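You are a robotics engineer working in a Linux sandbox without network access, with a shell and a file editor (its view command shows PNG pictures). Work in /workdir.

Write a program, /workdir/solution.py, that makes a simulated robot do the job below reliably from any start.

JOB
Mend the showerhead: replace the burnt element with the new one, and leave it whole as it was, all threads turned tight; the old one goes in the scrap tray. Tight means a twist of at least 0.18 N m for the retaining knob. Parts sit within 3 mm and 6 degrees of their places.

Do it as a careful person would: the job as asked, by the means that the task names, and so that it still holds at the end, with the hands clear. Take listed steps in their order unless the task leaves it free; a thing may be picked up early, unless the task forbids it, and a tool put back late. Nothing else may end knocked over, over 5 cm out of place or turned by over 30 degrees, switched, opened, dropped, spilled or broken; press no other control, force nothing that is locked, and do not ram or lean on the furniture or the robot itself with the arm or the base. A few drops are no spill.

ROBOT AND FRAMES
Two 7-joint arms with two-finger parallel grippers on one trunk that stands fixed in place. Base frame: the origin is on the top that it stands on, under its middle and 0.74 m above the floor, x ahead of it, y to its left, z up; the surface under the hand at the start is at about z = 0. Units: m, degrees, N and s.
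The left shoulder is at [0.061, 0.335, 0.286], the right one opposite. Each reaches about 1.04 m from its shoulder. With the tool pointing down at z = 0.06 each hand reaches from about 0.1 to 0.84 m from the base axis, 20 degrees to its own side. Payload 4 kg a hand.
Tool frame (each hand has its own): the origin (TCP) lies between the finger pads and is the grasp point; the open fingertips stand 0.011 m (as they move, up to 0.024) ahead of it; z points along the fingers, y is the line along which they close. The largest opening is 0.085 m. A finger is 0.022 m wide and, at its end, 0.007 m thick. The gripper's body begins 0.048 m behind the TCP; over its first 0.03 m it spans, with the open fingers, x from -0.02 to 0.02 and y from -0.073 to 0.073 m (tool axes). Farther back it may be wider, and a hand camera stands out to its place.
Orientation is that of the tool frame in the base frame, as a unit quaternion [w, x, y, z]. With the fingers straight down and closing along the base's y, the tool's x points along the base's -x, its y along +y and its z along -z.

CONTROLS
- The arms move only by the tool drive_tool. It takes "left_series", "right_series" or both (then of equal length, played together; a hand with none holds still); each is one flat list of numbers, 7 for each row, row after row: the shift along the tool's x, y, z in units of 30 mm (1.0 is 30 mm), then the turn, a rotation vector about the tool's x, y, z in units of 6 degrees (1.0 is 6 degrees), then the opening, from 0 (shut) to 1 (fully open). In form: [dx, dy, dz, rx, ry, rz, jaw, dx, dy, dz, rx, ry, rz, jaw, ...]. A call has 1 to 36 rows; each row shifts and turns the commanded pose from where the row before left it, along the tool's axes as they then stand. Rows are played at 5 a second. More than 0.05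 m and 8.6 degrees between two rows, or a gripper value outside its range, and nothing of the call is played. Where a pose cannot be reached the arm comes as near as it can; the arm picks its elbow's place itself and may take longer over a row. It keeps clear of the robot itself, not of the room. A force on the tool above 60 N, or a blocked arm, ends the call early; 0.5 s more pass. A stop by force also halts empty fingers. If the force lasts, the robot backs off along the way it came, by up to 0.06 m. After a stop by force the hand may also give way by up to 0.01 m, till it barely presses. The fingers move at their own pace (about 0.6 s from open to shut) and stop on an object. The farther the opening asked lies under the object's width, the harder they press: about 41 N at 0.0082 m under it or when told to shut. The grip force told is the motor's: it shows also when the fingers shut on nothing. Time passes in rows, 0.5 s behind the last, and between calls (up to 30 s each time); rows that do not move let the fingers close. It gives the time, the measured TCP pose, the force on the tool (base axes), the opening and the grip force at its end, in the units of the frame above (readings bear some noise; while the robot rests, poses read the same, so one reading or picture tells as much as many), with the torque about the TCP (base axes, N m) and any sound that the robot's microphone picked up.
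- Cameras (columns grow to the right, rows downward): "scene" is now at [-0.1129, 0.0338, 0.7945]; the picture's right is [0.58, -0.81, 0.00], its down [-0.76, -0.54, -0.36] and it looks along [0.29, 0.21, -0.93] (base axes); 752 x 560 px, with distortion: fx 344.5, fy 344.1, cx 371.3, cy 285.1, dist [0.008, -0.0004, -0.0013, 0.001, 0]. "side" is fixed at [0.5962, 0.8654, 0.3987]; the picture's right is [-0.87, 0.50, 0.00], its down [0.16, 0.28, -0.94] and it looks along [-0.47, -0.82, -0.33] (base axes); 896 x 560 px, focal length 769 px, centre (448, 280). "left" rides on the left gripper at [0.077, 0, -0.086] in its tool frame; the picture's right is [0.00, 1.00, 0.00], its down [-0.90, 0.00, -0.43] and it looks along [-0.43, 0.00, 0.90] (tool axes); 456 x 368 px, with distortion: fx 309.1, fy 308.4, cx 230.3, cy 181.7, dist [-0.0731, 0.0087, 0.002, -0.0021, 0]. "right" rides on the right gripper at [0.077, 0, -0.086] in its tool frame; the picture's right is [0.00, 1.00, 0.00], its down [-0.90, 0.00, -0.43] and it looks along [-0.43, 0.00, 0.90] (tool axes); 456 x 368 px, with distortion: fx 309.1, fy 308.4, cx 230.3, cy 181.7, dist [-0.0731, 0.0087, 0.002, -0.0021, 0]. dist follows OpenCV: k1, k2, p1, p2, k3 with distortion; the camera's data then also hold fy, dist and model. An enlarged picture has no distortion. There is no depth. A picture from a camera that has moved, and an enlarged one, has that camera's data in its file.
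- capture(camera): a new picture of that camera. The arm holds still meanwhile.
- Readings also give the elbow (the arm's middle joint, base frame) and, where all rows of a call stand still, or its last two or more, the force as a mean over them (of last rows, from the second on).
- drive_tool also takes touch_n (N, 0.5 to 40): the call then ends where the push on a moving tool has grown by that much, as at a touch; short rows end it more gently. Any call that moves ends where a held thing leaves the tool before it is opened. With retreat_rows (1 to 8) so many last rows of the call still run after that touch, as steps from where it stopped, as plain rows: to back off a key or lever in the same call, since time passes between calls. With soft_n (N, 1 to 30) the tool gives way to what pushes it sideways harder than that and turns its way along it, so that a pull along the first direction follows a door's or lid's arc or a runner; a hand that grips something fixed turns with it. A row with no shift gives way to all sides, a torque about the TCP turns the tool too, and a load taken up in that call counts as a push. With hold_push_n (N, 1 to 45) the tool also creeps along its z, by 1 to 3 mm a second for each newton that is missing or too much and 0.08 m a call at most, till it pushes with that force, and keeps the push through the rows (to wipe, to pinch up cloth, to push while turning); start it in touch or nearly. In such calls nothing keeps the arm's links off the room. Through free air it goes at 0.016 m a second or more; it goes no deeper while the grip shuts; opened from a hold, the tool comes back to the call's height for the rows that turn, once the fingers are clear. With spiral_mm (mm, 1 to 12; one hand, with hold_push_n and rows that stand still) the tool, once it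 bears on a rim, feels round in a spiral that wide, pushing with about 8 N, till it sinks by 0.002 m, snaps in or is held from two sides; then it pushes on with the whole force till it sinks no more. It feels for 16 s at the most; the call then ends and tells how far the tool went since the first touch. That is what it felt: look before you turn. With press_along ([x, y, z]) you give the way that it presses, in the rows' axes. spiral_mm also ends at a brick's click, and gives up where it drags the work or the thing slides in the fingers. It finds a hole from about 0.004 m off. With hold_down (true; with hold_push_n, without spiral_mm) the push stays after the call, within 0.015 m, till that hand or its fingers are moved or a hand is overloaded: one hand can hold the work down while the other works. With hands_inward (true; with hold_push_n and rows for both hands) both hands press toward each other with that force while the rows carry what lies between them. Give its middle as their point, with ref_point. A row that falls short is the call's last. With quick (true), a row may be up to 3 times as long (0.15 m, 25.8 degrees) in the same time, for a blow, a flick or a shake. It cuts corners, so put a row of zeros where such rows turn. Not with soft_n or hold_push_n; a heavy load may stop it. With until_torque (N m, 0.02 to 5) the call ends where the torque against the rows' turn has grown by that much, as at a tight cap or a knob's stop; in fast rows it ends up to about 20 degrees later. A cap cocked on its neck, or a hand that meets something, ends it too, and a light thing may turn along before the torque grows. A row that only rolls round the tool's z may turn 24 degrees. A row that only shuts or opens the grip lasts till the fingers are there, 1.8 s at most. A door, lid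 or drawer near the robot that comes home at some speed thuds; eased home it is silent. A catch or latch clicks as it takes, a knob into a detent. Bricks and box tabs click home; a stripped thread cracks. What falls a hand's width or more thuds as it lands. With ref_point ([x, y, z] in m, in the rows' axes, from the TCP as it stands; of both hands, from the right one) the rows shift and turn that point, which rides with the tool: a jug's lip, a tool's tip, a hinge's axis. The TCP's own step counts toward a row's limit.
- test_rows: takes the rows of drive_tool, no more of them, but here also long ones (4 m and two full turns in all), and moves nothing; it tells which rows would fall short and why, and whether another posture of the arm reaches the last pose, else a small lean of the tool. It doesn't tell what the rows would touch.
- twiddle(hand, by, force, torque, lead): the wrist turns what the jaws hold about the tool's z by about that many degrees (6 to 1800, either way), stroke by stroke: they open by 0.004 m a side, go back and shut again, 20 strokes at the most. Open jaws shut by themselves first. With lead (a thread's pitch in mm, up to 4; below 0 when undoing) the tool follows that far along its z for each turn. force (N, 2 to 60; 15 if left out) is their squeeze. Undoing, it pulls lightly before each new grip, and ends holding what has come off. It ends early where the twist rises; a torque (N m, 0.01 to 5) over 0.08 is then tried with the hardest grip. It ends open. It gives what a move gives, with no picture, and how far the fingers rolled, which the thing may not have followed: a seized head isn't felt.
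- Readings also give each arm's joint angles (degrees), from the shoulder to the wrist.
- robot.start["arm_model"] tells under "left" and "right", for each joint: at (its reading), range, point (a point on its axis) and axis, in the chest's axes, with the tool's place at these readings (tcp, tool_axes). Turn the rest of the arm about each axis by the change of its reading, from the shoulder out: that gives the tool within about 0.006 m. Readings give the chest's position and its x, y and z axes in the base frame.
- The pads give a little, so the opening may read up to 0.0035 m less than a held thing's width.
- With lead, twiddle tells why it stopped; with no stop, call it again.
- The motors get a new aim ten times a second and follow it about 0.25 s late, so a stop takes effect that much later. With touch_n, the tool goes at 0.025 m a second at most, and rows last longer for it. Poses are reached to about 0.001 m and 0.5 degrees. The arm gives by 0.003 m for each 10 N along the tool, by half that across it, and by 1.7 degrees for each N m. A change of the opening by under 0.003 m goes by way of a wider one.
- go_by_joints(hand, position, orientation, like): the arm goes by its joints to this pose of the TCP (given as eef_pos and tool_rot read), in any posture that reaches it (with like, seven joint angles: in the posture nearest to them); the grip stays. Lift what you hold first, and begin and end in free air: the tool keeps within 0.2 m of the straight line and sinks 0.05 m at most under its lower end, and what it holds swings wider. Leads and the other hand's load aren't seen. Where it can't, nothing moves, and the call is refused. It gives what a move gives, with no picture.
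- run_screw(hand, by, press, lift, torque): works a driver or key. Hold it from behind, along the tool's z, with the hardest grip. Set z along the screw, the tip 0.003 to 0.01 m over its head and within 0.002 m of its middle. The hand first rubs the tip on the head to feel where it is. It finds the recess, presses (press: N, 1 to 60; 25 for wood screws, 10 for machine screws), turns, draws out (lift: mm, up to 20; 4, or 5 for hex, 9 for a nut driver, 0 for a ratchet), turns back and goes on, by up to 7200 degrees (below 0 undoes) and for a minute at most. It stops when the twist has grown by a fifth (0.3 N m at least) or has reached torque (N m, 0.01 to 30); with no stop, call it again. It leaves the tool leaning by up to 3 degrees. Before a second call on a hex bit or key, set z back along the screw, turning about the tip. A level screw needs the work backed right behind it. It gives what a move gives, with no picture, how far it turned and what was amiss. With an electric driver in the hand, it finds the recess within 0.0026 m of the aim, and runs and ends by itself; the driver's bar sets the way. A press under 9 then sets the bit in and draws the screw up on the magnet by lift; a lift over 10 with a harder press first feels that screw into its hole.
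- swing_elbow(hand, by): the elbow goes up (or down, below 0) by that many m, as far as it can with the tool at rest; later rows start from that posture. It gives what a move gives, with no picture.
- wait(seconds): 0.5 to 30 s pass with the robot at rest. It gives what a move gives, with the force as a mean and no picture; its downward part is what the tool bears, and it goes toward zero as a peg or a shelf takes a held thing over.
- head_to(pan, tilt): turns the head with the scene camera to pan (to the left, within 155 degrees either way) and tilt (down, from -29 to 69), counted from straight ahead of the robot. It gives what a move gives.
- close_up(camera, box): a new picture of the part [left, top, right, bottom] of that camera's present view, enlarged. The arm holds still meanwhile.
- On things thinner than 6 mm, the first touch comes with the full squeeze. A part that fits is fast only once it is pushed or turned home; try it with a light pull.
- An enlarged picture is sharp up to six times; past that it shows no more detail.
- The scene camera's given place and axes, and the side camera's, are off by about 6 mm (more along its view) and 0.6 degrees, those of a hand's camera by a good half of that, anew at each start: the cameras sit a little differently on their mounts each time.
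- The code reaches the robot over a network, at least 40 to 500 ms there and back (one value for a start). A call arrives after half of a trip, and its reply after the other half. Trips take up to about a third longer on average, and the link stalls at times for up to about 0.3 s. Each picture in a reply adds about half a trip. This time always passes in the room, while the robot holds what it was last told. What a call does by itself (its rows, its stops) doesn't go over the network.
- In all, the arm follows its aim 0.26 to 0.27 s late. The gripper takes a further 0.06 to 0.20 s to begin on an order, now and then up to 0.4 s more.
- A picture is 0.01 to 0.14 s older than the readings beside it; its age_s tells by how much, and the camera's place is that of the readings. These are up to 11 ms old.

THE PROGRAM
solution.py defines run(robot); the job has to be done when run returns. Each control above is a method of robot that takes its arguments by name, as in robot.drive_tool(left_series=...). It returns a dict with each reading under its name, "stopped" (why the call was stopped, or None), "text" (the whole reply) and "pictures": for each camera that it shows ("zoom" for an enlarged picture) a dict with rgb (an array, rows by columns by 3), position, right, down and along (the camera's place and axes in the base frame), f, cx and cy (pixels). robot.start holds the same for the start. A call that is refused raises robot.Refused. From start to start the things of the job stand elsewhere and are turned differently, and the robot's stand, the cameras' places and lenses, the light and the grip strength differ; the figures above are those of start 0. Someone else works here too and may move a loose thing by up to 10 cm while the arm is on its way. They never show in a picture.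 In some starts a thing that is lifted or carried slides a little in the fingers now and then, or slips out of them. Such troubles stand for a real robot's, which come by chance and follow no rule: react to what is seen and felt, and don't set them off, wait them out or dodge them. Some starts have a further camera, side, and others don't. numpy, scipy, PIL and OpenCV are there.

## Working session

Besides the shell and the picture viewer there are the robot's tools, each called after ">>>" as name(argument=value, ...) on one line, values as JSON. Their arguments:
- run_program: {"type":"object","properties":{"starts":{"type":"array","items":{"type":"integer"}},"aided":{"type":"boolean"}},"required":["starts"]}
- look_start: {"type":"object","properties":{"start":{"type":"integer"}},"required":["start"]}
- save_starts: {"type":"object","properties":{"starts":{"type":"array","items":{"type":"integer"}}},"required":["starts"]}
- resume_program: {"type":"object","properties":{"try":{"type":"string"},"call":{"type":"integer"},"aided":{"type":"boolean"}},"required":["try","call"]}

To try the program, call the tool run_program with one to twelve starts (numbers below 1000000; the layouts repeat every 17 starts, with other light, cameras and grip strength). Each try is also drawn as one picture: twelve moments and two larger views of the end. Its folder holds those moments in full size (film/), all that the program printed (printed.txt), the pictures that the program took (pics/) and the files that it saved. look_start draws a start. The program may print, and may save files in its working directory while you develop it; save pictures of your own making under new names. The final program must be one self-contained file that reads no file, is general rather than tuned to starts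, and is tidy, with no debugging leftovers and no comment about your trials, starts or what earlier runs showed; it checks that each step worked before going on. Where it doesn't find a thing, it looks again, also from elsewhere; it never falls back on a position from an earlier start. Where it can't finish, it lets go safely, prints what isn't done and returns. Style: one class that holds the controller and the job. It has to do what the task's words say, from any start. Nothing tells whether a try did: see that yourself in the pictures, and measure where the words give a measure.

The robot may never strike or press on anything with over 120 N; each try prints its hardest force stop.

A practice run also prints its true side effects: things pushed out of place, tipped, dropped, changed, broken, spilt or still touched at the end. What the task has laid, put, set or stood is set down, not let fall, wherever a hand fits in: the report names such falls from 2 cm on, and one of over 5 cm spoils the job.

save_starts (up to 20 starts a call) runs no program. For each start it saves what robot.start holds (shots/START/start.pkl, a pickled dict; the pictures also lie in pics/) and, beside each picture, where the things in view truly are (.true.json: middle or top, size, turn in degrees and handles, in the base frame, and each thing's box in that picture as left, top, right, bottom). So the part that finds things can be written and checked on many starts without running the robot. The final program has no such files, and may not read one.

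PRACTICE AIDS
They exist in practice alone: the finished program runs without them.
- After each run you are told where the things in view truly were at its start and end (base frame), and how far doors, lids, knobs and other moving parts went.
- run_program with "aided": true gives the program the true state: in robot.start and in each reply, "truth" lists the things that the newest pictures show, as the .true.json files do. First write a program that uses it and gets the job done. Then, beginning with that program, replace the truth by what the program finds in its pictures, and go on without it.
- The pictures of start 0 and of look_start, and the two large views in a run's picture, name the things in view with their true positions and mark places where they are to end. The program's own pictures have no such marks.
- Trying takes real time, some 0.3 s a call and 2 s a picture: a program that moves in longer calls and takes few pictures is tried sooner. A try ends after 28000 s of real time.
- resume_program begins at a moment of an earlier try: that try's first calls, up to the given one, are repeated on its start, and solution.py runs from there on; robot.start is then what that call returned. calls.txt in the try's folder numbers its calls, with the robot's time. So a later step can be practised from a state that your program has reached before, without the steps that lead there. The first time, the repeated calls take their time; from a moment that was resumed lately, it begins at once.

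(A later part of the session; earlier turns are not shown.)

```bash
cd /workdir; cat src/g_handle.py src/h_job.py
```

```text
    # ---------------------------------------------------------- handling the parts

    def grip_height(self, name, tilt):
        """The TCP's height over a part's foot; a leaning hand reaches deeper."""
        return PARTS[name].grip - 0.00023 * abs(tilt)

    def open_for(self, name):
        return (PARTS[name].width + FINGER_ROOM) / FULL_OPENING

    def holds(self, hand, name):
        return abs(self.state[hand + "_width"] - PARTS[name].width) < 0.0045

    def grasp(self, hand, name, foot):
        """Come down on a part, as the hand is now turned, and shut the fingers on it."""
        yaw, tilt = self.aim[hand][3:]
        pose = np.r_[foot + self.grip_height(name, tilt) * UP, yaw, tilt]
        self.jaw[hand] = self.open_for(name)
        self.drive(hand, [self.aim[hand]] + self.line(self.aim[hand], self.raised(pose, pose[2] + 0.028), step=0.03))
        if self.move(hand, pose, step=0.005, touch_n=6.0) and self.aim[hand][2] > pose[2] + 0.002:
            raise RuntimeError(f"the fingers met something on the way down to the {name}")
        self.set_jaw(hand, 0.0)
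        if not self.holds(hand, name):
            self.set_jaw(hand, PARTS[name].width + FINGER_ROOM)
            raise RuntimeError(f"the fingers missed the {name}")
        tcp, tool = self.measured(hand)
        self.held[hand] = SimpleNamespace(name=name, foot=tool.T @ (foot - tcp) * [1.0, 0.0, 1.0],
                                          axis=self.tool_axes(pose).T @ UP)

    def let_go(self, hand):
        """Open the fingers, and tell where the part's foot stands."""
        foot = self.held_pose(hand)[0]
        name, self.held[hand] = self.held[hand].name, None
        self.set_jaw(hand, PARTS[name].width + FINGER_ROOM)
        return foot

    def upright_tilt(self, hand):
        """The hand's tilt at which what it holds stands upright."""
        axis = self.held[hand].axis
        return np.degrees(np.arctan2(axis[0], -axis[2]))

    def carrying_pose(self, hand, foot, yaw, lean=0.0):
        """The pose in which the held part has its foot at this place."""
        pose = np.array([0.0, 0.0, 0.0, yaw, self.upright_tilt(hand) + lean])
        pose[:3] = foot - self.tool_axes(pose) @ self.held[hand].foot
        return pose

    def lower(self, hand, pose, slowly_from):
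        """Lower the held part to the pose, slowly from this far above. Tell how much higher it came to rest."""
        self.move(hand, self.raised(pose, pose[2] + slowly_from), step=0.025)
        self.move(hand, self.raised(pose, pose[2] - 0.006), step=0.004, touch_n=4.0)
        return self.measured(hand)[0][2] - pose[2]

    def lift(self, hand, foot_height):
        rise = foot_height - self.held_pose(hand)[0][2]
        self.move_to_height(hand, self.aim[hand][2] + max(rise, 0.0), step=0.008)

    def reach_for(self, hand, name, tilts):
        """The cost and the pose for grasping a loose part; else None."""
        foot = self.loose[name]
        like = self.parked_yaw.get((hand, name))
        choices = [choice for tilt in tilts
                   for choice in self.pose_choices(hand, foot, foot[2] + self.grip_height(name, tilt), like, [tilt])]
        return (self.best_pose(hand, choices, self.room([name]))
                or self.best_pose(hand, [(cost + 2.0, pose) for cost, pose in choices], self.room([name, "clutter"])))

    def pick_up(self, hand, name, pose):
        """Look at a loose part and take it. Tell False if it turned out to be elsewhere."""
        self.go_to_rest(OTHER[hand])
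        self.travel(hand, self.raised(pose, HOVER_HEIGHT), pose)
        foot, part = self.loose[name], PARTS[name]
        for _ in range(2):
            view = self.close_up(hand, foot + part.height * UP, part.radius + 0.03)
            found = self.confirm(view, name, foot, 0.016, slack=0.002 if hand in self.mount else 0.005)
            if not found:
                self.loose[name] = self.search_for(hand, name, lambda view: self.find_loose(view, name)).foot
                return False
            self.loose[name] = foot = np.r_[found.foot[:2], np.clip(found.foot[2], 0.0, TRAY_FLOOR)]
            if hand in self.mount:
                break
            self.calibrate(hand, name, foot)
        self.grasp(hand, name, foot)
        del self.loose[name]
        self.lift(hand, foot[2] + 0.03)
        return True

    def fetch(self, hand, name):
        """Take a loose part with the hand upright. One that can't be had so is first put on a free place."""
        for _ in range(5):
            if self.held[OTHER[hand]]:
                self.park(OTHER[hand], taker=hand)
            if self.held[hand] and (self.held[hand].name != name or abs(self.upright_tilt(hand)) > MOST_TILT):
                self.park(hand, taker=hand)
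            if self.held[hand]:
                return
            upright = self.reach_for(hand, name, [0.0])
            options = [(upright[0] - 1.5, hand, upright[1])] if upright else []
            if not upright or upright[0] > 1.5:
                for helper, extra in ((hand, 0.0), (OTHER[hand], 1.0)):
                    found = self.reach_for(helper, name, GRASP_TILTS)
                    options += [(found[0] + extra, helper, found[1])] if found else []
            if not options:
                raise RuntimeError(f"neither hand can get at the {name}")
            _, helper, pose = min(options, key=lambda option: option[0])
            self.pick_up(helper, name, pose)
        raise RuntimeError(f"the {name} could not be picked up")

    def free_place(self, hand, taker):
        """The pose for setting the held part on the bare table, clear of the holder's way and where taker gets at it."""
        name, points, room = self.held[hand].name, self.map_points(), self.room()
        part, tilt = PARTS[name], self.upright_tilt(hand)
        spare = self.depth(self.open_at[0] & (self.heights() == 0.0)) - part.radius
        from_rod, from_way = self.showerhead_distance(HOLDER_WAY)
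        cost = 3.0 * from_rod + 50.0 * (np.maximum(0.028 - spare, 0.0) + np.maximum(0.075 + part.radius - from_way, 0.0))
        cost += 10.0 * spare
        cost[(spare < 0.01) | (from_way < 0.035 + part.radius) | (points[..., 0] < 0.02 + part.radius)] = np.inf
        if "new element" in self.loose:
            cost[np.linalg.norm(points - self.loose["new element"][:2], axis=-1) < 0.06 + part.radius] = np.inf
        best = (np.inf, None)
        while cost.min() < best[0]:
            cell = np.unravel_index(cost.argmin(), MAP_SHAPE)
            place, place_cost = points[cell], cost[cell]
            cost[np.linalg.norm(points - place, axis=-1) < 0.025] = np.inf
            found = self.best_pose(hand, self.pose_choices(hand, place, self.grip_height(name, tilt), None, [tilt]), room)
            taken = found and (found if (taker, tilt) == (hand, 0.0) else self.best_pose(
                taker, self.pose_choices(taker, place, part.grip), room))
            if taken and place_cost + taken[0] + found[0] - abs(tilt) / 15.0 < best[0]:
                best = (place_cost + taken[0] + found[0] - abs(tilt) / 15.0, found[1])
        if best[1] is None:
            raise RuntimeError(f"there is no free place for the {name}")
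        return best[1]

    def park(self, hand, taker):
        """Set the held part down on a free place."""
        name = self.held[hand].name
        for _ in range(4):
            pose = self.free_place(hand, taker)
            place = np.r_[pose[:2], 0.0]
            self.go_to_rest(OTHER[hand])
            self.travel(hand, self.raised(pose, self.hover_height(hand)), pose)
            if not self.is_bare(hand, place, PARTS[name].radius + 0.005):
                continue
            self.fit_held(hand)
            if self.lower(hand, self.carrying_pose(hand, place, pose[3]), 0.022) < 0.005:
                self.loose[name] = self.let_go(hand) * [1.0, 1.0, 0.0]
                self.parked_yaw[hand, name] = pose[3]
                return
            self.open_at[0] &= np.linalg.norm(self.map_points() - place[:2], axis=-1) > PARTS[name].radius
        raise RuntimeError(f"the {name} could not be set down")

    def reach_tray(self, hand):
        """The cost and the pose for standing the burnt element in the scrap tray; else None."""
        depth = self.depth(self.tray)
        height = TRAY_FLOOR + PARTS["burnt element"].grip
        cells = [cell for cell in map(tuple, np.argwhere(depth > min(0.04, depth.max() - 0.008))) if not np.any(np.mod(cell, 2))]
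        choices = [(cost + 30.0 * (depth.max() - depth[cell]), pose) for cell in cells[::len(cells) // 12 + 1]
                   for cost, pose in self.pose_choices(hand, self.map_points()[cell], height, None, TRAY_TILTS)[::2]]
        return self.best_pose(hand, choices, self.room(["burnt element"]))

    # ----------------------------------------------------------- holding the pipe

    def hold_pipe(self):
        """Take the pipe with the other hand while the worker waits over the rod."""
        hand, holder = self.worker, OTHER[self.worker]
        self.view_pipe()
        plan = self.plan_hold(hand, self.joints(hand), self.aim[hand])
        if plan is None:
            self.worker = None
            raise RuntimeError("the hands have no room to work at the showerhead together")
        self.move(hand, np.r_[self.rod, HOVER_HEIGHT, plan.wait_yaw, 0.0])
        self.jaw[holder] = PIPE_OPENING / FULL_OPENING
        planned, grip = self.rod, self.pipe_pose(plan.lean)
        plan.retreat = self.pipe_pose(plan.lean, PIPE_APPROACH)
        if not self.travel_by_joints(holder, plan.retreat, grip, [plan.elbow_out]):
            raise RuntimeError(f"the {holder} hand has no free way to the pipe")
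        self.hold = plan
        if not self.measure_rod() or np.linalg.norm(self.rod - planned) > 0.004:
            raise RuntimeError("the showerhead has been moved")
        self.move(holder, self.pipe_pose(plan.lean, 0.04))
        if self.move(holder, grip, step=0.006, touch_n=6.0):
            raise RuntimeError("the fingers met something on the way to the pipe")
        if abs(self.set_jaw(holder, 0.0) - PIPE_WIDTH) > 0.004:
            raise RuntimeError("the fingers missed the pipe")
        view = self.measure_rod()
        if not view:
            raise RuntimeError("the showerhead could not be measured")
        return view

    def release_pipe(self):
        """Raise the worker to where it waits, and take the holder away."""
        hand, holder = OTHER[self.hold.holder], self.hold.holder
        waiting = np.r_[self.aim[hand][:3], self.hold.wait_yaw, self.aim[hand][4]]
        self.move(hand, waiting)
        self.move_to_height(hand, max(waiting[2], self.hover_height(hand)), step=0.03)
        self.set_jaw(holder, PIPE_OPENING)
        self.move(holder, self.hold.retreat, step=0.03)
        self.hold = None
        self.go_to_rest(holder)

    # ------------------------------------------------------------------ the knob

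    def turn_knob(self, foot, yaw, step=ROLL_STEP, **options):
        """Turn the held knob along its thread. Give its new place, and whether the torque ended the turn."""
        hand = self.worker
        start = self.aim[hand][3]
        yaws = np.linspace(start, yaw, 1 + int(np.ceil(abs(yaw - start) / step - 1e-6)))
        stopped = self.drive(hand, [self.carrying_pose(hand, foot + PITCH * (turned - start) / 360.0 * UP, turned)
                                    for turned in yaws], **options)
        return foot + PITCH * (self.aim[hand][3] - start) / 360.0 * UP, stopped

    def regrip_knob(self, foot, yaw):
        """Open the fingers, roll the hand to this yaw and take the knob again, in its middle."""
        hand, grip = self.worker, PARTS["knob"].grip
        start = np.r_[foot + grip * UP, self.aim[hand][3], 0.0]
        roll = [self.aim[hand], *self.line(self.aim[hand], start), start,
                *self.line(start, np.r_[start[:3], yaw, 0.0], turn=ROLL_STEP)]
        self.held[hand] = None
        self.drive(hand, roll + roll[-1:] * 2, [self.open_for("knob")] * len(roll) + [0.0] * 2)
        if not self.holds(hand, "knob"):
            raise RuntimeError("the fingers missed the knob")
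        self.held[hand] = SimpleNamespace(name="knob", foot=grip * UP, axis=-UP)

    def knob_is_on_thread(self):
        """Try the held knob with a light pull."""
        hand = self.worker
        rest = self.aim[hand]
        for rise in (0.002, 0.004):
            self.drive(hand, [self.raised(rest, rest[2] + rise)] * 3)
            pull = -self.mean_force(hand)[2]
            if pull > 3.0:
                break
        self.drive(hand, [rest])
        return pull > 3.0

    def twist(self):
        """The torque with which the knob resists being tightened."""
        readings = [self.state[self.worker + "_ft_torque"][2]]
        if readings[0] > 0.6 * TIGHT_TORQUE:
            readings += [self.call("wait", seconds=0.5)[self.worker + "_ft_torque"][2] for _ in range(2)]
        return np.median(readings)

    def tighten_knob(self, foot):
        """Go on in small turns. Give the knob's place, and whether it has become tight."""
        hand, (low, high) = self.worker, self.hold.stroke
        for turns in range(16):
            if self.aim[hand][3] < low + 3.0:
                self.regrip_knob(foot, min(low + 60.0, high))
            foot, _ = self.turn_knob(foot, self.aim[hand][3] - 3.0)
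            twist = self.twist()
            if twist >= TIGHT_TORQUE:
                return foot, True
            if turns >= 3 and twist < 0.05 and foot[2] > PARTS["knob"].seat + 0.002:
                break
        return foot, False

    def start_thread(self):
        """Set the held knob on the rod and turn it till the thread takes. Give its place."""
        hand, (low, high) = self.worker, self.hold.stroke
        self.fit_held(hand)
        foot = np.r_[self.rod, THREAD_START]
        self.move(hand, self.carrying_pose(hand, foot + 0.014 * UP, self.hold.wait_yaw), step=0.025)
        for _ in range(3):
            self.move(hand, self.carrying_pose(hand, foot + 0.014 * UP, high))
            height = self.lower(hand, self.carrying_pose(hand, foot, high), 0.014)
            if abs(height) < 0.004:
                pressed, _ = self.turn_knob(foot + (height - 0.001) * UP, low, step=8.0)
                self.move_to_height(hand, self.aim[hand][2] + 0.001)
                if self.knob_is_on_thread():
                    return foot + (pressed - foot - (height - 0.001) * UP)
            self.lift(hand, THREAD_START + 0.014)
        raise RuntimeError("the knob did not take on the thread")

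    # ------------------------------------------------------------------- the job

    def choose_worker(self):
        """The worker is the hand that leaves the other the most room and best reaches the element and the tray."""
        merits = {}
        for hand in HANDS:
            hover = self.over_rod(hand)
            joints = None if hover is None else self.posture(hand, hover)
            plan = None if joints is None else self.plan_hold(hand, joints, hover)
            if plan:
                errands = [self.reach_tray(hand)] + [self.reach_for(hand, name, [0.0]) for name in self.loose]
                merits[hand] = plan.score - sum(0.1 * found[0] if found else 0.6 for found in errands)
        if not merits:
            raise RuntimeError("the hands have no room to work at the showerhead together")
        self.worker, self.rod_yaw = max(merits, key=merits.get), None

    def unscrew_knob(self):
        hand = self.worker
        if "knob" in self.stack:
            view = self.hold_pipe()
            found = self.confirm(view, "knob", self.seat("knob") + 0.003 * UP, 0.005, slack=0.004)
            if not found:
                raise RuntimeError("the knob is not on the rod")
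            foot = np.r_[found.foot[:2], np.clip(found.foot[2], PARTS["knob"].seat, THREAD_START)]
            self.grasp(hand, "knob", foot)
            self.held[hand].foot = PARTS["knob"].grip * UP
            low, high = self.hold.stroke
            while True:
                foot, _ = self.turn_knob(foot, high)
                if foot[2] > PARTS["knob"].seat + 0.005 and not self.knob_is_on_thread():
                    break
                if foot[2] > ROD_TOP + 0.002:
                    raise RuntimeError("the knob does not come off")
                self.regrip_knob(foot, low)
            if self.move_to_height(hand, self.aim[hand][2] + 0.016, step=0.003, touch_n=5.0):
                raise RuntimeError("the knob is still on its thread")
            self.stack.remove("knob")
            self.release_pipe()
        if self.held[hand]:
            self.park(hand, taker=hand)

    def take_off(self, name):
        hand = self.worker
        if name in self.stack:
            self.view_showerhead()
            self.grasp(hand, name, self.seat(name))
            self.lift(hand, ROD_TOP + 0.008)
            self.stack.remove(name)
        if self.held[hand]:
            self.park(hand, taker=hand)

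    def pull_element(self):
        hand, name = self.worker, "burnt element"
        if name in self.stack:
            self.hold_pipe()
            self.grasp(hand, name, self.seat(name))
            self.move_to_height(hand, self.aim[hand][2] + 0.012, step=0.002)
            self.lift(hand, ROD_TOP + 0.008)
            self.stack.remove(name)
            self.release_pipe()

    def scrap_element(self):
        name = "burnt element"
        for _ in range(4):
            for hand in (self.worker, OTHER[self.worker]):
                found = self.reach_tray(hand)
                if found:
                    break
            else:
                raise RuntimeError("neither hand can get at the scrap tray")
            self.fetch(hand, name)
            pose = found[1]
            self.travel(hand, self.raised(pose, self.hover_height(hand)), pose)
            tray = self.find_scrap_tray(self.capture(hand))
            if tray is None or self.depth(tray)[self.map_cells(pose)] < 0.03:
                self.tray = self.search_for(hand, "scrap tray", self.find_scrap_tray)
                self.in_tray |= self.tray
                self.update_ground()
                continue
            self.fit_held(hand)
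            foot = np.r_[pose[:2], TRAY_FLOOR + PARTS[name].radius * np.sin(np.radians(abs(pose[4])))]
            if abs(self.lower(hand, self.carrying_pose(hand, foot, pose[3], pose[4]), 0.03)) < 0.005:
                self.loose[name] = np.r_[self.let_go(hand)[:2], TRAY_FLOOR]
                self.move_to_height(hand, HOVER_HEIGHT, step=0.03, still=1)
                if not self.shows_scrap(self.capture(hand)):
                    raise RuntimeError("the burnt element is not to be seen in the scrap tray")
                return
        raise RuntimeError("the burnt element could not be set down in the scrap tray")

    def put_on(self, name):
        hand = self.worker
        if name not in self.stack:
            self.fetch(hand, name)
            for _ in range(3):
                self.view_showerhead()
                self.fit_held(hand)
                pose = self.carrying_pose(hand, self.seat(name), self.rod_yaw)
                height = self.lower(hand, pose, ROD_TOP + 0.018 - PARTS[name].seat)
                if name == "new element" and height < 0.008:
                    self.move(hand, self.raised(pose, pose[2] - 0.008), step=0.002, touch_n=20.0)
                    height = self.measured(hand)[0][2] - pose[2]
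                if height < 0.003:
                    break
                self.lift(hand, ROD_TOP + 0.018)
            else:
                raise RuntimeError(f"the {name} did not go onto the rod")
            self.let_go(hand)
            self.stack.append(name)
        self.check_seat(name)

    def check_seat(self, name):
        self.view_showerhead()
        view = self.close_up(self.worker, self.seat(name) + PARTS[name].height * UP, PARTS[name].radius + 0.015)
        found = self.confirm(view, name, self.seat(name), 0.004, slack=0.003)
        if not found or np.linalg.norm(found.foot - self.seat(name)) > 0.003:
            raise RuntimeError(f"the {name} does not sit in its place")

    def screw_knob(self):
        hand = self.worker
        if "knob" not in self.stack:
            self.fetch(hand, "knob")
        view = self.hold_pipe()
        if "knob" in self.stack:
            found = self.confirm(view, "knob", self.seat("knob") + 0.003 * UP, 0.005, slack=0.004)
            if not found:
                raise RuntimeError("the knob is not on the rod")
            foot = np.r_[found.foot[:2], np.clip(found.foot[2], PARTS["knob"].seat, THREAD_START)]
            self.grasp(hand, "knob", foot)
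        else:
            foot = self.start_thread()
            self.stack.append("knob")
        low, high = self.hold.stroke
        turned, tight = 0.0, False
        while not tight:
            if turned > MOST_TURNS * 360.0:
                raise RuntimeError("the knob does not become tight")
            foot[2] = max(foot[2], PARTS["knob"].seat)
            self.regrip_knob(foot, high)
            foot, stopped = self.turn_knob(foot, low, until_torque=0.12)
            turned += max(high - self.aim[hand][3], 30.0)
            if stopped:
                foot, tight = self.tighten_knob(foot)
        self.let_go(hand)
        self.release_pipe()
        self.check_seat("knob")

    def recover(self):
        """Get the hands into free air. What is on the rod stays there."""
        for hand in HANDS:
            held = self.held[hand]
            if held and (held.name in self.stack or not self.holds(hand, held.name)):
                foot = self.let_go(hand)
                if held.name not in self.stack:
                    self.loose[held.name] = foot * [1.0, 1.0, 0.0]
        if self.hold:
            hand = OTHER[self.hold.holder]
            if not self.held[hand]:
                self.set_jaw(hand, PARTS["knob"].width + FINGER_ROOM)
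            self.move_to_height(hand, max(self.aim[hand][2], ROD_TOP + 0.012 + PARTS["knob"].grip), step=0.008)
            self.release_pipe()
        for hand in HANDS:
            self.move_to_height(hand, max(self.aim[hand][2], self.hover_height(hand)), step=0.01)

    def withdraw(self):
        """Set down what is still held, and take both hands away."""
        for hand in HANDS:
            if self.held[hand]:
                self.park(hand, taker=hand)
        for hand in HANDS:
            self.go_to_rest(hand)

    def steps(self):
        covers = ("rose", "strainer", "chamber")
        return [("find the showerhead, the new element and the scrap tray", self.survey),
                ("unscrew the knob", self.unscrew_knob),
                *((f"take off the {name}", partial(self.take_off, name)) for name in covers),
                ("pull out the burnt element", self.pull_element),
                ("put the burnt element in the scrap tray", self.scrap_element),
                *((f"put on the {name}", partial(self.put_on, name)) for name in ("new element", *covers[::-1])),
                ("screw the knob tight", self.screw_knob)]

    def attempt(self, action):
        """Do something; if it goes wrong, say why and tell False."""
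        try:
            action()
            return True
        except (RuntimeError, self.robot.Refused) as trouble:
            print(f"Trouble: {trouble}.")
            return False

    def do_step(self, action):
        for _ in range(TRIES):
            ready = self.worker or self.tray is None or self.attempt(self.choose_worker)
            if ready and self.attempt(action):
                return True
            self.attempt(self.recover)
        return False

    def mend(self):
        steps = self.steps()
        while steps and self.do_step(steps[0][1]):
            steps.pop(0)
        self.attempt(self.withdraw)
        print("Not done: " + "; ".join(words for words, _ in steps) + "." if steps else "The showerhead is mended.")


def run(robot):
    Mender(robot).mend()
```

```bash
cd /workdir; cat d1.py sim.py mock.py mkdev.sh dev_vis.py
```

```text
# ---------------------------------------------------------------- dev harness
import pickle, re, time, traceback, zlib, base64
np.set_printoptions(precision=1, suppress=True, linewidth=200, legacy='1.25')
TN = {"knob": "retaining knob", "rose": "spray rose", "strainer": "strainer disc", "chamber": "heating chamber",
      "body": "shower body"}
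RESUME = None
STOP = None


class Dev(Mender):
    n = 0
    step = 0
    quiet = False
    truth = {}

    def note(s, *a):
        with open('log.txt', 'a') as f:
            print(f"{s.n:3d} {s.state['time']:6.1f}", *a, file=f)

    def call(s, control, **k):
        s.n += 1
        try:
            r = super().call(control, **k)
        except s.robot.Refused as e:
            s.note('REFUSED', control, str(e)[:200]); raise
        if r.get('pictures'):
            s.truth = {t['name']: t for t in r.get('truth') or []}
        h = re.findall(r'heard[^\n]*', r['text'])
        if h: s.note('HEARD', h)
        if r['stopped'] and 'asked' not in r['stopped'] or 'out of reach' in r['text']: s.note('STOP', r['text'][:600])
        for hand in HANDS:
            if s.held[hand] and not s.holds(hand, s.held[hand].name): s.note('LOST', hand, s.held[hand].name, r[hand + '_width'], r['text'][:300])
        return r

    def true(s, name):
        t = s.truth.get(TN.get(name, name))
        if t is None: return None
        xy = np.array(t['centre'][:2]) + (.036 * s.heading(t['yaw']) if name == 'body' else 0)
        return np.r_[xy, t.get('foot_top_z', [np.nan])[0]]

    def fit_standing(s, *a, **k):
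        s.last = super().fit_standing(*a, **k); return s.last

    def find(s, *a):
        s.quiet = True; r = super().find(*a); s.quiet = False
        if r: s.note(' find', a[1], r.foot * 1000, round(r.score, 2), r.points)
        return r

    def confirm(s, view, name, foot, reach, slack=0.0003):
        r = super().confirm(view, name, foot, reach, slack)
        if not s.quiet:
            t = s.true(name); f = s.last
            s.note(' see' if r else ' NOSEE', name, f.foot * 1000, 'moved', (f.foot - foot) * 1000, round(f.score, 2), f.points,
                   '' if t is None else f'err {(f.foot - t) * 1000}')
        return r

    def fit_mount(s, hand, *a):
        s.quiet = True; r = super().fit_mount(hand, *a); s.quiet = False
        s.note(' mount', hand, len(a[0]), s.mount[hand] * 1000); return r

    def fit_held(s, hand):
        r = super().fit_held(hand); h = s.held[hand]; t = s.true(h.name)
        s.note(' held' if r else ' NOHELD', h.name, h.foot * 1000, round(s.upright_tilt(hand), 1),
               '' if t is None else f'err {(s.held_pose(hand)[0] - t) * 1000}')
        return r

    def grasp(s, hand, name, foot):
        super().grasp(hand, name, foot); s.note(' grasp', hand, name, s.aim[hand][3:], s.held[hand].foot * 1000, s.state[hand + '_width'], s.state[hand + '_force'])

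    def lower(s, hand, pose, f):
        r = super().lower(hand, pose, f); s.note(' lower', pose[:3] * 1000, pose[3:], round(r * 1000, 1), s.state[hand + '_force']); return r

    def let_go(s, hand):
        n = s.held[hand].name; r = super().let_go(hand); s.note(' letgo', n, r * 1000); return r

    def twist(s):
        r = super().twist(); s.note(' twist', round(s.aim[s.worker][3], 1), r); return r

    def knob_is_on_thread(s):
        r = super().knob_is_on_thread(); s.note(' onthread', r, round(s.aim[s.worker][2] * 1000, 1)); return r

    def turn_knob(s, foot, yaw, step=ROLL_STEP, **o):
        y = s.aim[s.worker][3]; r = super().turn_knob(foot, yaw, step, **o); w = s.worker
        if abs(yaw - y) > 4: s.note(' turn', round(y), round(s.aim[w][3]), round(r[0][2] * 1000, 1), r[1], s.state[w + '_force'], s.state[w + '_ft_torque'], s.state[w + '_width'])
        return r

    def plan_hold(s, *a):
        r = super().plan_hold(*a); s.note(' plan', a[0], r and (round(r.score, 2), r.elbow_out, r.lean, round(r.wait_yaw), np.round(r.stroke))); return r

    def is_bare(s, *a):
        r = super().is_bare(*a)
        if not r: s.note(' NOTBARE', a[1] * 1000)
        return r

    def attempt(s, action):
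        try:
            action(); return True
        except (RuntimeError, s.robot.Refused) as e:
            print(f"{s.n} Trouble: {e}."); s.note('TROUBLE', e); return False

    def mend(s):
        steps = s.steps()
        while s.step < len(steps) and s.step != STOP:
            d = {k: v for k, v in s.__dict__.items() if k not in ('robot', 'last')}
            d['state'] = {k: v for k, v in s.state.items() if k not in ('pictures', 'truth')}
            open(f'state_{s.step}_{s.n}.pkl', 'wb').write(zlib.compress(pickle.dumps(d)))
            s.note('STEP', s.step, steps[s.step][0], s.worker)
            if not s.do_step(steps[s.step][1]): break
            s.step += 1
        if s.step != STOP: s.attempt(s.withdraw)
        s.note('END', s.step); print('END', s.step, 'of', len(steps))


def run(robot):
    if RESUME:
        s = Dev.__new__(Dev); s.__dict__.update(pickle.loads(zlib.decompress(base64.b64decode(RESUME)))); s.robot = robot; s.state.update(robot.start)
    else:
        s = Dev(robot)
    try:
        s.mend()
    except Exception:
        s.note('CRASH', traceback.format_exc()); print('CRASH', traceback.format_exc()[-300:])
# dev: whole flow on a kinematic world with stubbed vision
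from dev_vis import *
from dev_truth import truth,paint
from mock import Mock
import sys,time
PARTS=G['PARTS']; UP=G['UP']
class World(Mock):
    def setup(s,rod,pipe,el):
        s.rod=rod; s.pipe=pipe; s.part={n:np.r_[rod,p.seat] for n,p in PARTS.items()}; s.part['new element']=np.array(el); s.hold={'left':None,'right':None}; s.turns=0; s.on=True; s.yaw={}
    def row(s,h,row,kw):
        p,R=s.cmd[h]; yaw=np.degrees(np.arctan2(R[1,1],R[0,1])); d=(yaw-s.yaw.get(h,yaw)+180)%360-180; s.yaw[h]=yaw; s.F[h]=np.zeros(3); s.T[h]=np.zeros(3)
        H=s.hold[h]
        if row[6]>0: s.w[h]=row[6]*.085; s.hold[h]=None; return
        if H is None:
            s.w[h]=0
            for n,f in s.part.items():
                if np.linalg.norm(p-f-PARTS[n].grip*UP)<.011 and PARTS[n].width>s.w[h]: s.hold[h]=(n,R.T@(f-p)); s.w[h]=PARTS[n].width
            if abs(np.linalg.norm(p[:2]-s.rod)-.085)<.005 and p[2]<.035: s.w[h]=.0246
            return
        n,o=H; f=p+R@o; over=np.linalg.norm(f[:2]-s.rod)<.003; stop=None
        if n=='knob' and over and (s.on or f[2]<.1261):
            if s.on or d<0:
                s.turns+=d/360; s.on=s.turns<6.5
            else: s.turns=6.6
            z=.116+.00125*max(s.turns,0) if s.on else .126
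            if s.on and f[2]>z+.001: s.F[h][2]=-7
            if s.turns<0:
                s.T[h][2]=-s.turns*360*.02
                if 'until_torque' in kw: stop='torque, as asked'
            if 'touch_n' in kw and (not s.on or f[2]>z+.002): stop='touch, as asked'; s.cmd[h]=(p+(z-f[2])*UP,R)
            f[2]=z
        else:
            z=PARTS[n].seat if over and n!='knob' else .004+.016*np.hypot(R[2,0],R[2,1]) if n=='burnt element' else 0
            if f[2]<z-.0005 and 'touch_n' in kw: stop='touch, as asked'; s.cmd[h]=(p+(z-f[2])*UP,R); f[2]=z
        s.part[n]=f; return stop
    def wait(s,seconds): s.t+=seconds+.3; return s.reply()
class Stub(G['Mender']):
    def make_view(s,hand,picture): return NS(hand=hand)
    def learn_table_colour(s,*a): pass
    def add_to_map(s,v): pass
    def find_showerhead(s,v): return (1,s.robot.rod,s.robot.pipe)
    def find_loose(s,v,n): return NS(foot=s.robot.part[n].copy(),score=1,points=50)
    def find_scrap_tray(s,v): return s.TR
    def survey(s):
        super().survey(); s.__dict__.update(s.MAP)
    def confirm(s,v,n,foot,reach,slack=0):
        f=np.r_[s.robot.rod,0] if n=='body' else s.robot.part[n]
        return NS(foot=f.copy(),score=.9,points=80) if np.linalg.norm((f-foot)[:2])<reach else None
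    def fit_pipe(s,v,rod): return s.robot.pipe,.5
    def fit_held(s,h): return True
    def is_bare(s,*a): return True
    def shows_scrap(s,v): return True
    def fit_mount(s,h,views,n,foot): s.mount[h]=np.zeros(6); s.log.append(f'cal{h[0]}{len(views)}'); return foot
    def go_by_joints(s,*a): s.J+=1; return super().go_by_joints(*a)
    def do_step(s,a):
        t=s.robot.t; s.J=0; r=super().do_step(a); s.log.append(f'{s.robot.t-t:.0f}'+'j'*s.J); return r
def one(n,show=False):
    w=World(n); m=Stub(w); m.log=[]
    if os.path.exists(f'v/map{n}.pkl'): M=pickle.load(open(f'v/map{n}.pkl','rb'))
    else:
        T=truth(n); k=mender(); paint(k,T,G); P=k.map_points(); t=T['scrap tray']; o=P-t['centre'][:2]
        tr=(abs(o@k.heading(t['yaw']))<t['size'][0]/2)&(abs(o@k.heading(t['yaw']+90))<t['size'][1]/2)
        op=np.zeros_like(k.open_at); op[:]=(k.ground==0)&(P[...,0]>0)&(abs(P[...,1])<.45)&(k.showerhead_distance()[0]>.08)
        for a in k.arms.values(): op&=np.linalg.norm(P-a.base,axis=-1)>.07
        M=dict(rod=k.rod,pipe=k.pipe,loose=k.loose,tray=tr,ground=k.ground,open_at=op)
    m.MAP=M; m.TR=M['tray']; w.setup(M['rod'].copy(),M['pipe'],M['loose']['new element'].copy())
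    places={}; park=m.park
    def p(h,taker):
        nm=m.held[h].name; park(h,taker); places[nm+str(len(places))]=(m.loose[nm].copy(),nm)
    m.park=p
    t0=time.time(); print(n,end=' '); m.mend(); print('   ',m.worker,round(w.t),'s',w.calls,'calls',round(time.time()-t0),'cpu',*m.log)
    H=m.ground; im=cv2.applyColorMap(np.uint8(np.sqrt(H/.27)*255),cv2.COLORMAP_TURBO); im[m.open_at[0]&(H==0)]=(255,255,255); im=cv2.resize(im,None,fx=2,fy=2)
    px=lambda q:tuple(int(x) for x in ((q[:2]-G['MAP_CORNER'])/.0025)[::-1])
    cv2.circle(im,px(m.rod),22,(0,0,255),2); cv2.line(im,px(m.rod),px(m.rod+.28*m.heading(m.pipe)),(0,0,255),2)
    for f,nm in places.values(): cv2.circle(im,px(f),int(PARTS[nm].radius/.0025),(255,0,0),-1)
    return np.ascontiguousarray(im[::-1,::-1])
if __name__=='__main__':
    from sheet import sheet
    ns=[int(a) for a in sys.argv[1:]] or list(range(17))
    sheet([one(n) for n in ns],'v/a.png',4,480,labels=ns)
# dev: kinematic stand-in for the robot (no pictures, no contact)
import numpy as np,pickle
from kin import Arm
from scipy.spatial.transform import Rotation as Rot
class Refused(Exception): pass
class Mock:
    Refused=Refused
    def __init__(s,n):
        s.start=pickle.load(open(f'/workdir/shots/{n}/start.pkl','rb')); st=s.start; s.t=0; s.calls=0
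        s.arm={h:Arm(st['arm_model'][h],st['chest position']) for h in('left','right')}
        s.q={h:np.radians(st[h+'_joint angles']) for h in s.arm}; s.cmd={h:s.arm[h].fk(s.q[h])[:2] for h in s.arm}; s.w={h:.085 for h in s.arm}
        s.cam={h:(s.cmd[h][1].T@(np.array(st['pictures'][h]['position'])-s.cmd[h][0]),s.cmd[h][1].T@np.c_[st['pictures'][h]['right'],st['pictures'][h]['down'],st['pictures'][h]['along']]) for h in s.arm}
        s.F={h:np.zeros(3) for h in s.arm}; s.T={h:np.zeros(3) for h in s.arm}
    def reply(s,stopped=None,text=''):
        s.calls+=1; r=dict(stopped=stopped,text=text,time=s.t,pictures={})
        for h in s.arm:
            p,R=s.arm[h].fk(s.q[h])[:2]; q=Rot.from_matrix(R).as_quat()
            r.update({h+'_eef_pos':p.round(4).tolist(),h+'_tool_rot':[q[3],*q[:3]],h+'_width':s.w[h],h+'_joint angles':np.degrees(s.q[h]).tolist(),h+'_force':s.F[h].tolist(),h+'_ft_torque':s.T[h].tolist(),h+'_gripper_force':0})
        return r
    def row(s,h,row,kw): s.w[h]=row[6]*.085
    def drive_tool(s,left_series=None,right_series=None,**kw):
        for h,ser in(('left',left_series),('right',right_series)):
            if ser is None: continue
            rows=np.array(ser).reshape(-1,7); assert 1<=len(rows)<=36,len(rows)
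            for r in rows:
                d,a=np.linalg.norm(r[:3])*.03,np.linalg.norm(r[3:6])*6
                assert d<=.05 and 0<=r[6]<=1,r
                assert a<=8.6 or (a<=24 and d<6e-5 and np.hypot(r[3],r[4])<1e-3),r
            s.t+=.6
            for k,r in enumerate(rows):
                p,R=s.cmd[h]; s.cmd[h]=(p+R@r[:3]*.03,R@Rot.from_rotvec(np.radians(r[3:6]*6)).as_matrix())
                s.t+=max(.2,np.linalg.norm(r[:3])*.03/.025 if 'touch_n' in kw else 0)
                stop=s.row(h,r,kw)
                s.q[h]=s.arm[h].step(s.q[h],*s.cmd[h])
                lo,hi=s.arm[h].rng.T; assert np.all((s.q[h]>lo)&(s.q[h]<hi)),(h,np.degrees(s.q[h]))
                if stop: return s.reply(stop)
        return s.reply()
    def test_rows(s,**kw): return s.reply(text='every row is in reach')
    def go_by_joints(s,hand,position,orientation,like):
        R=Rot.from_quat([*orientation[1:],orientation[0]]).as_matrix(); q=s.arm[hand].step(np.radians(like),np.array(position),R)
        assert abs(q-np.radians(like)).max()<.02
        s.t+=.6+np.degrees(abs(q-s.q[hand]).max())/20; s.q[hand]=q; s.cmd[hand]=(np.array(position),R); return s.reply()
    def pic(s,h):
        p,R=s.cmd[h]; d=dict(s.start['pictures'][h]); A=R@s.cam[h][1]; d.update(position=p+R@s.cam[h][0],right=A[:,0],down=A[:,1],along=A[:,2]); s.t+=.15; return d
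    def capture(s,camera): r=s.reply(); r['pictures']={camera:s.pic(camera)}; return r
    def close_up(s,camera,box):
        assert 0<=box[0]<box[2]<=456 and 0<=box[1]<box[3]<=368,box
        r=s.reply(); r['pictures']={'zoom':s.pic(camera)}; return r
#!/bin/sh
# dev build: real source + harness
cat src/*.py $1 > solution.py
import pickle,json,numpy as np,cv2,glob,os
from types import SimpleNamespace as NS
from scipy.spatial.transform import Rotation as Rot
np.set_printoptions(precision=4,suppress=True,linewidth=170,legacy='1.25')
def source(): return ''.join(open(f).read() for f in sorted(glob.glob('/workdir/src/*.py')))
G={}; exec(compile(source(),'src','exec'),G)
ST=pickle.load(open('/workdir/shots/3/start.pkl','rb'))
def mender(st=ST): return G['Mender'](NS(start=st))
def tool_from(p):
    A=np.c_[p['right'],p['down'],p['along']]; c,s=np.cos(np.radians(25.6)),np.sin(np.radians(25.6))
    L=np.array([[0,1,0],[-c,0,-s],[-s,0,c]]).T
    R=A@L.T; return np.array(p['position'])-R@[.077,0,-.086],R
def getview(m,f,width=.06,hand=None):
    p=json.load(open(f.replace('.png','.json'))); p['rgb']=cv2.imread(f)[:,:,::-1]
    hand=hand or('left' if 'left' in os.path.basename(f) else 'right')
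    t,R=tool_from(p); q=Rot.from_matrix(R).as_quat()
    m.state[hand+'_eef_pos']=t; m.state[hand+'_tool_rot']=[q[3],*q[:3]]; m.state[hand+'_width']=width
    return m.make_view(hand,p)
def draw(m,v,items,scale=1):
    im=np.ascontiguousarray(v.rgb[:,:,::-1]).astype(np.uint8); im=cv2.resize(im,None,fx=scale,fy=scale,interpolation=cv2.INTER_CUBIC)
    for name,foot,axis,hid in items:
        pts,w=m.outline(v,name,foot,axis,hid)
        if len(pts)==0: continue
        s=m.edge_support(v,pts,w)
        for p,k in zip(m.project(v,pts),s): cv2.circle(im,tuple(int(x) for x in ((p+.5)*scale-.5)*8),9,(0,255,0) if k>.4 else (0,0,255),-1,cv2.LINE_AA,3)
    return im
def pics(run):
    calls=[int(l.split()[0]) for l in open(f'/workdir/runs/{run}/calls.txt') if 'close_up' in l or 'capture' in l]
    fs=[f for f in sorted(glob.glob(f'/workdir/runs/{run}/pics/*.png')) if not os.path.basename(f).startswith('000')]
    return dict(zip(calls,fs[len(fs)-len(calls):]))
def restore(run,step):
    import zlib
    m=mender(); m.__dict__.update(pickle.loads(zlib.decompress(open(glob.glob(f'/workdir/runs/{run}/state_{step}_*.pkl')[0],'rb').read()))); return m
```

```bash
cd /workdir; ls runs/017_start18 | head -30; for s in 18 19 20; do echo == $s; awk '/STEP 11/,0' runs/017_start$s/log.txt | cut -c1-170 | tail -42; done
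```

```text
calls.txt
film
film.png
log.txt
pics
printed.txt
solution.py
state_0_0.pkl
state_10_218.pkl
state_11_233.pkl
state_1_22.pkl
state_2_94.pkl
state_3_106.pkl
state_4_118.pkl
state_5_130.pkl
state_6_155.pkl
state_7_163.pkl
state_8_179.pkl
state_9_203.pkl
== 18
233  489.5 STEP 11 screw the knob tight right
235  492.6  see knob [145.   49.4  -0.5] moved [ 0.3 -0.5 -0.5] 0.74 72 err [ 0.  -0.6 -0.5]
238  499.4  grasp right knob [237.4   0. ] [ 0.6 -0.  28. ] 0.0315 [0.3, -0.6, 1.0]
243  505.6  see rose [246.4 -73.5  65.9] moved [ 0.2 -0.2 -0.1] 0.71 123 err [ 0.4 -0.5 -0.1]
245  508.1  see rose [246.4 -73.3  66. ] moved [-0.   0.2  0. ] 0.78 118 err [ 0.4 -0.3  0. ]
245  508.1  plan right (2.98, 0.0, 30.0, 70, array([ 70., 310.]))
249  519.5  see rose [246.  -73.6  65.9] moved [-0.3 -0.3 -0.1] 0.77 115 err [ 0.  -0.6 -0.1]
253  525.5  see rose [246.  -73.6  66. ] moved [ 0. -0. -0.] 0.78 114 err [ 0.  -0.6 -0. ]
254  525.5  held knob [ 2.1 -0.5 27.3] -0.0 err [-0.  -0.9  0.3]
257  536.7  lower [247.8 -74.9 151.8] [309.8  -0. ] 2.8 [-0.8, -0.4, 0.6]
258  543.7  turn 310 70 125.4 False [1.1, -1.7, -0.8] [-0.02, -0.03, -0.02] 0.0315
262  548.4  onthread False 153.8
265  558.3  lower [247.8 -74.9 151.8] [309.8  -0. ] -0.3 [0.0, -0.9, -0.5]
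266  565.2  turn 310 70 122.3 False [1.3, -2.0, 0.9] [-0.05, -0.15, -0.02] 0.0315
269  568.6  onthread True 150.7
271  580.8  turn 310 70 122.8 False [2.3, -1.1, 0.0] [0.05, 0.11, -0.01] 0.0315
273  592.6  turn 310 70 122.0 False [2.8, -1.8, -0.5] [-0.05, -0.03, 0.01] 0.0321
275  604.2  turn 310 70 121.2 False [1.1, -1.7, 1.1] [0.01, -0.26, 0.04] 0.0316
277  615.9  turn 310 70 120.3 False [1.7, 0.0, -0.5] [0.02, 0.02, -0.01] 0.0316
279  627.5  turn 310 70 119.5 False [0.7, -1.7, -0.1] [0.01, 0.01, 0.01] 0.0321
281  639.0  turn 310 70 118.7 False [0.9, 0.2, -0.2] [0.06, -0.04, 0.0] 0.0315
283  650.4  turn 310 70 117.8 False [1.7, -0.3, 0.0] [-0.08, -0.1, 0.02] 0.0315
285  662.9  turn 310 71 117.0 True [1.4, -0.8, 0.7] [-0.01, 0.01, -0.13] 0.0317
287  669.4  twist 126.8 0.02
288  670.7  twist 123.8 0.15
291  674.4  twist 120.8 0.04
292  675.5  twist 117.8 0.15
295  679.2  twist 114.8 0.09
298  682.9  twist 111.8 0.07
301  686.6  twist 108.8 0.08
304  690.3  twist 105.8 0.05
307  693.9  twist 102.8 0.29
310  697.6  twist 99.8 0.39
311  698.9  letgo knob [244.9 -73.5 117.1]
320  716.0  see rose [245.5 -72.   66.1] moved [-0.5  1.7  0.1] 0.8 105 err [0.5 0.  0.1]
321  716.0  see knob [245.5 -72.4 116.2] moved [ 0.  -0.4  0.2] 0.8 72 err [ 0.5 -0.4  0.2]
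324  724.6 END 12
== 19
253  521.5  turn 307 67 122.8 False [0.6, 0.6, -2.1] [-0.02, 0.0, -0.03] 0.0321
255  534.0  turn 307 67 122.0 False [0.2, -0.3, 0.2] [-0.02, -0.02, 0.0] 0.0313
257  545.4  turn 307 67 121.2 False [0.2, 0.6, -0.6] [-0.03, -0.01, 0.0] 0.0321
259  558.3  turn 307 67 120.3 False [0.5, 0.1, -1.1] [0.01, 0.01, -0.03] 0.0321
261  570.4  turn 307 67 119.5 False [-0.1, 0.9, 0.0] [0.0, 0.01, 0.02] 0.0309
263  582.5  turn 307 67 118.7 False [-0.2, -0.2, 0.3] [0.01, 0.0, -0.04] 0.0318
264  589.8 TROUBLE the fingers missed the knob
277  613.0  see rose [ 228.9 -122.    66. ] moved [ 0.6  0.1 -0. ] 0.77 116 err [-0.1 -0.  -0. ]
279  615.3  see rose [ 228.7 -122.1   65.9] moved [-0.2 -0.1 -0.1] 0.8 109 err [-0.3 -0.1 -0.1]
279  615.3  plan right (3.07, 0.0, 36.0, 175, array([ 67., 307.]))
283  624.0  see rose [ 228.5 -121.9   66. ] moved [-0.2  0.2  0. ] 0.81 108 err [-0.5  0.1  0. ]
287  629.7  see rose [ 228.5 -122.    66. ] moved [ 0. -0.  0.] 0.82 109 err [-0.5  0.   0. ]
287  629.7  see knob [ 227.9 -122.2  117.4] moved [-0.5 -0.2 -1.6] 0.82 72 err [-0.1 -0.2 -0.6]
290  634.8  grasp right knob [175.4   0. ] [ 0.4  0.  27.8] 0.032 [-0.3, -0.2, 0.6]
292  645.2  turn 307 67 116.6 False [1.0, 0.8, -0.4] [-0.05, -0.07, 0.0] 0.032
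294  658.2  turn 307 70 115.7 True [-0.6, -1.0, 0.0] [0.04, 0.07, -0.02] 0.0316
296  662.8  twist 124.4 0.17
299  666.2  twist 121.4 0.14
300  667.3  twist 118.4 0.15
303  670.8  twist 115.4 0.17
306  674.3  twist 112.4 0.13
309  677.8  twist 109.4 0.24
310  678.9  twist 106.4 0.18
311  680.0  twist 103.4 0.14
314  683.5  twist 100.4 0.05
317  686.9  twist 97.4 0.13
320  690.4  twist 94.4 0.25
323  693.9  twist 91.4 0.16
326  697.4  twist 88.4 0.18
329  700.8  twist 85.4 0.05
332  704.3  twist 82.4 0.25
335  707.7  twist 79.4 0.23
337  715.6  turn 307 305 116.0 True [1.9, -0.9, 1.0] [0.01, -0.01, -0.33] 0.0317
340  719.1  twist 302.1 0.11
343  722.5  twist 299.1 0.12
346  726.0  twist 296.1 0.25
349  729.5  twist 293.1 0.13
352  732.9  twist 290.1 0.39
353  734.2  letgo knob [ 226.9 -121.3  116.3]
362  750.3  see rose [ 227.6 -121.8   66.3] moved [-0.9  0.2  0.3] 0.78 101 err [-0.4 -0.8  0.3]
363  750.3  see knob [ 227.6 -121.7  116.7] moved [-0.   0.1  0.7] 0.82 72 err [ 0.6 -0.7  0.7]
366  757.7 END 12
== 20
232  483.8  grasp right knob [208.6   0. ] [-0.5 -0.  27.6] 0.0316 [-0.1, -0.4, 0.2]
237  489.9  see rose [175.6  98.4  66. ] moved [-0.1  0.5  0. ] 0.73 129 err [0.6 0.4 0. ]
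239  492.4  see rose [175.7  98.3  65.7] moved [ 0.1 -0.2 -0.3] 0.75 118 err [ 0.7  0.3 -0.3]
239  492.4  plan right (3.1, 0.0, 36.0, 235, array([127., 367.]))
243  499.9  see rose [175.7  98.1  66.1] moved [ 0.  -0.1  0.1] 0.78 119 err [0.7 0.1 0.1]
247  505.8  see rose [175.7  98.1  66.1] moved [-0.  -0.   0.1] 0.78 119 err [0.7 0.1 0.1]
248  505.8  held knob [ 0.8 -0.1 27.7] 0.0 err [ 0.1  0.5 -0.2]
251  514.3  lower [176.5  98.3 152.2] [367.2   0. ] 2.7 [-0.3, -0.8, 0.3]
252  521.2  turn 367 127 125.4 False [-1.5, -1.9, 2.2] [-0.03, 0.12, 0.02] 0.0316
256  525.8  onthread False 154.1
259  535.5  lower [176.5  98.3 152.2] [367.2   0. ] 1.9 [-0.5, -1.4, -0.3]
260  542.5  turn 367 127 124.6 False [1.1, -2.1, -6.3] [-0.16, 0.03, 0.0] 0.0316
263  545.7  onthread True 153.3
265  558.9  turn 367 127 122.8 False [-2.9, -0.7, 0.4] [-0.05, 0.2, -0.01] 0.0316
267  571.1  turn 367 127 122.0 False [-2.5, 1.3, -0.3] [-0.07, 0.24, 0.0] 0.0323
269  583.6  turn 367 127 121.2 False [-0.9, 1.1, -2.8] [-0.1, 0.21, -0.01] 0.0316
271  596.1  turn 367 127 120.3 False [-2.9, 0.0, -0.1] [-0.1, 0.21, 0.0] 0.0316
273  607.4  turn 367 127 119.5 False [-1.6, 0.0, 0.6] [-0.1, 0.15, 0.0] 0.032
275  618.9  turn 367 127 118.7 False [-2.5, 1.0, -0.2] [-0.1, 0.23, -0.02] 0.0315
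277  630.6  turn 367 127 117.8 False [-2.5, 0.9, 0.2] [-0.07, 0.14, -0.02] 0.0315
279  642.1  turn 367 127 117.0 False [-3.2, 0.4, 0.4] [-0.1, 0.28, 0.03] 0.032
280  648.8 TROUBLE the fingers missed the knob
293  669.9  see rose [173.1  99.6  65.9] moved [-2.6  1.5 -0.1] 0.78 110 err [ 0.1  0.6 -0.1]
295  672.3  see rose [173.2  99.1  65.9] moved [ 0.1 -0.5 -0.1] 0.82 105 err [ 0.2  0.1 -0.1]
295  672.3  plan right (3.1, 0.0, 36.0, 235, array([127., 367.]))
299  680.0  see rose [173.1  99.2  66. ] moved [-0.   0.1 -0. ] 0.84 110 err [ 0.1  0.2 -0. ]
303  685.9  see rose [173.   99.2  66. ] moved [-0.1 -0.  -0. ] 0.83 110 err [ 0.   0.2 -0. ]
303  685.9  see knob [173.6 100.  116.4] moved [ 0.6  0.7 -2.6] 0.73 72 err [0.6 1.  0.4]
306  691.0  grasp right knob [235.2   0. ] [-0.5  0.  28. ] 0.0318 [0.4, -0.6, 0.0]
308  698.1  turn 367 333 116.3 True [-0.4, -0.8, -0.5] [-0.12, -0.05, -0.1] 0.0317
309  699.2  twist 329.9 0.14
310  700.4  twist 326.9 0.16
313  703.9  twist 323.9 0.12
316  707.5  twist 320.9 0.12
319  711.2  twist 317.9 -0.02
322  714.8  twist 314.9 0.13
325  718.4  twist 311.9 0.21
328  722.0  twist 308.9 0.32
329  723.5  letgo knob [173.1  99.5 115.9]
338  737.7  see rose [172.6 100.4  65.9] moved [-0.4  1.2 -0.1] 0.82 108 err [ 0.6  0.4 -0.1]
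339  737.7  see knob [173.3 101.  116.2] moved [0.7 0.6 0.2] 0.73 72 err [0.3 1.  0.2]
342  746.5 END 12
```

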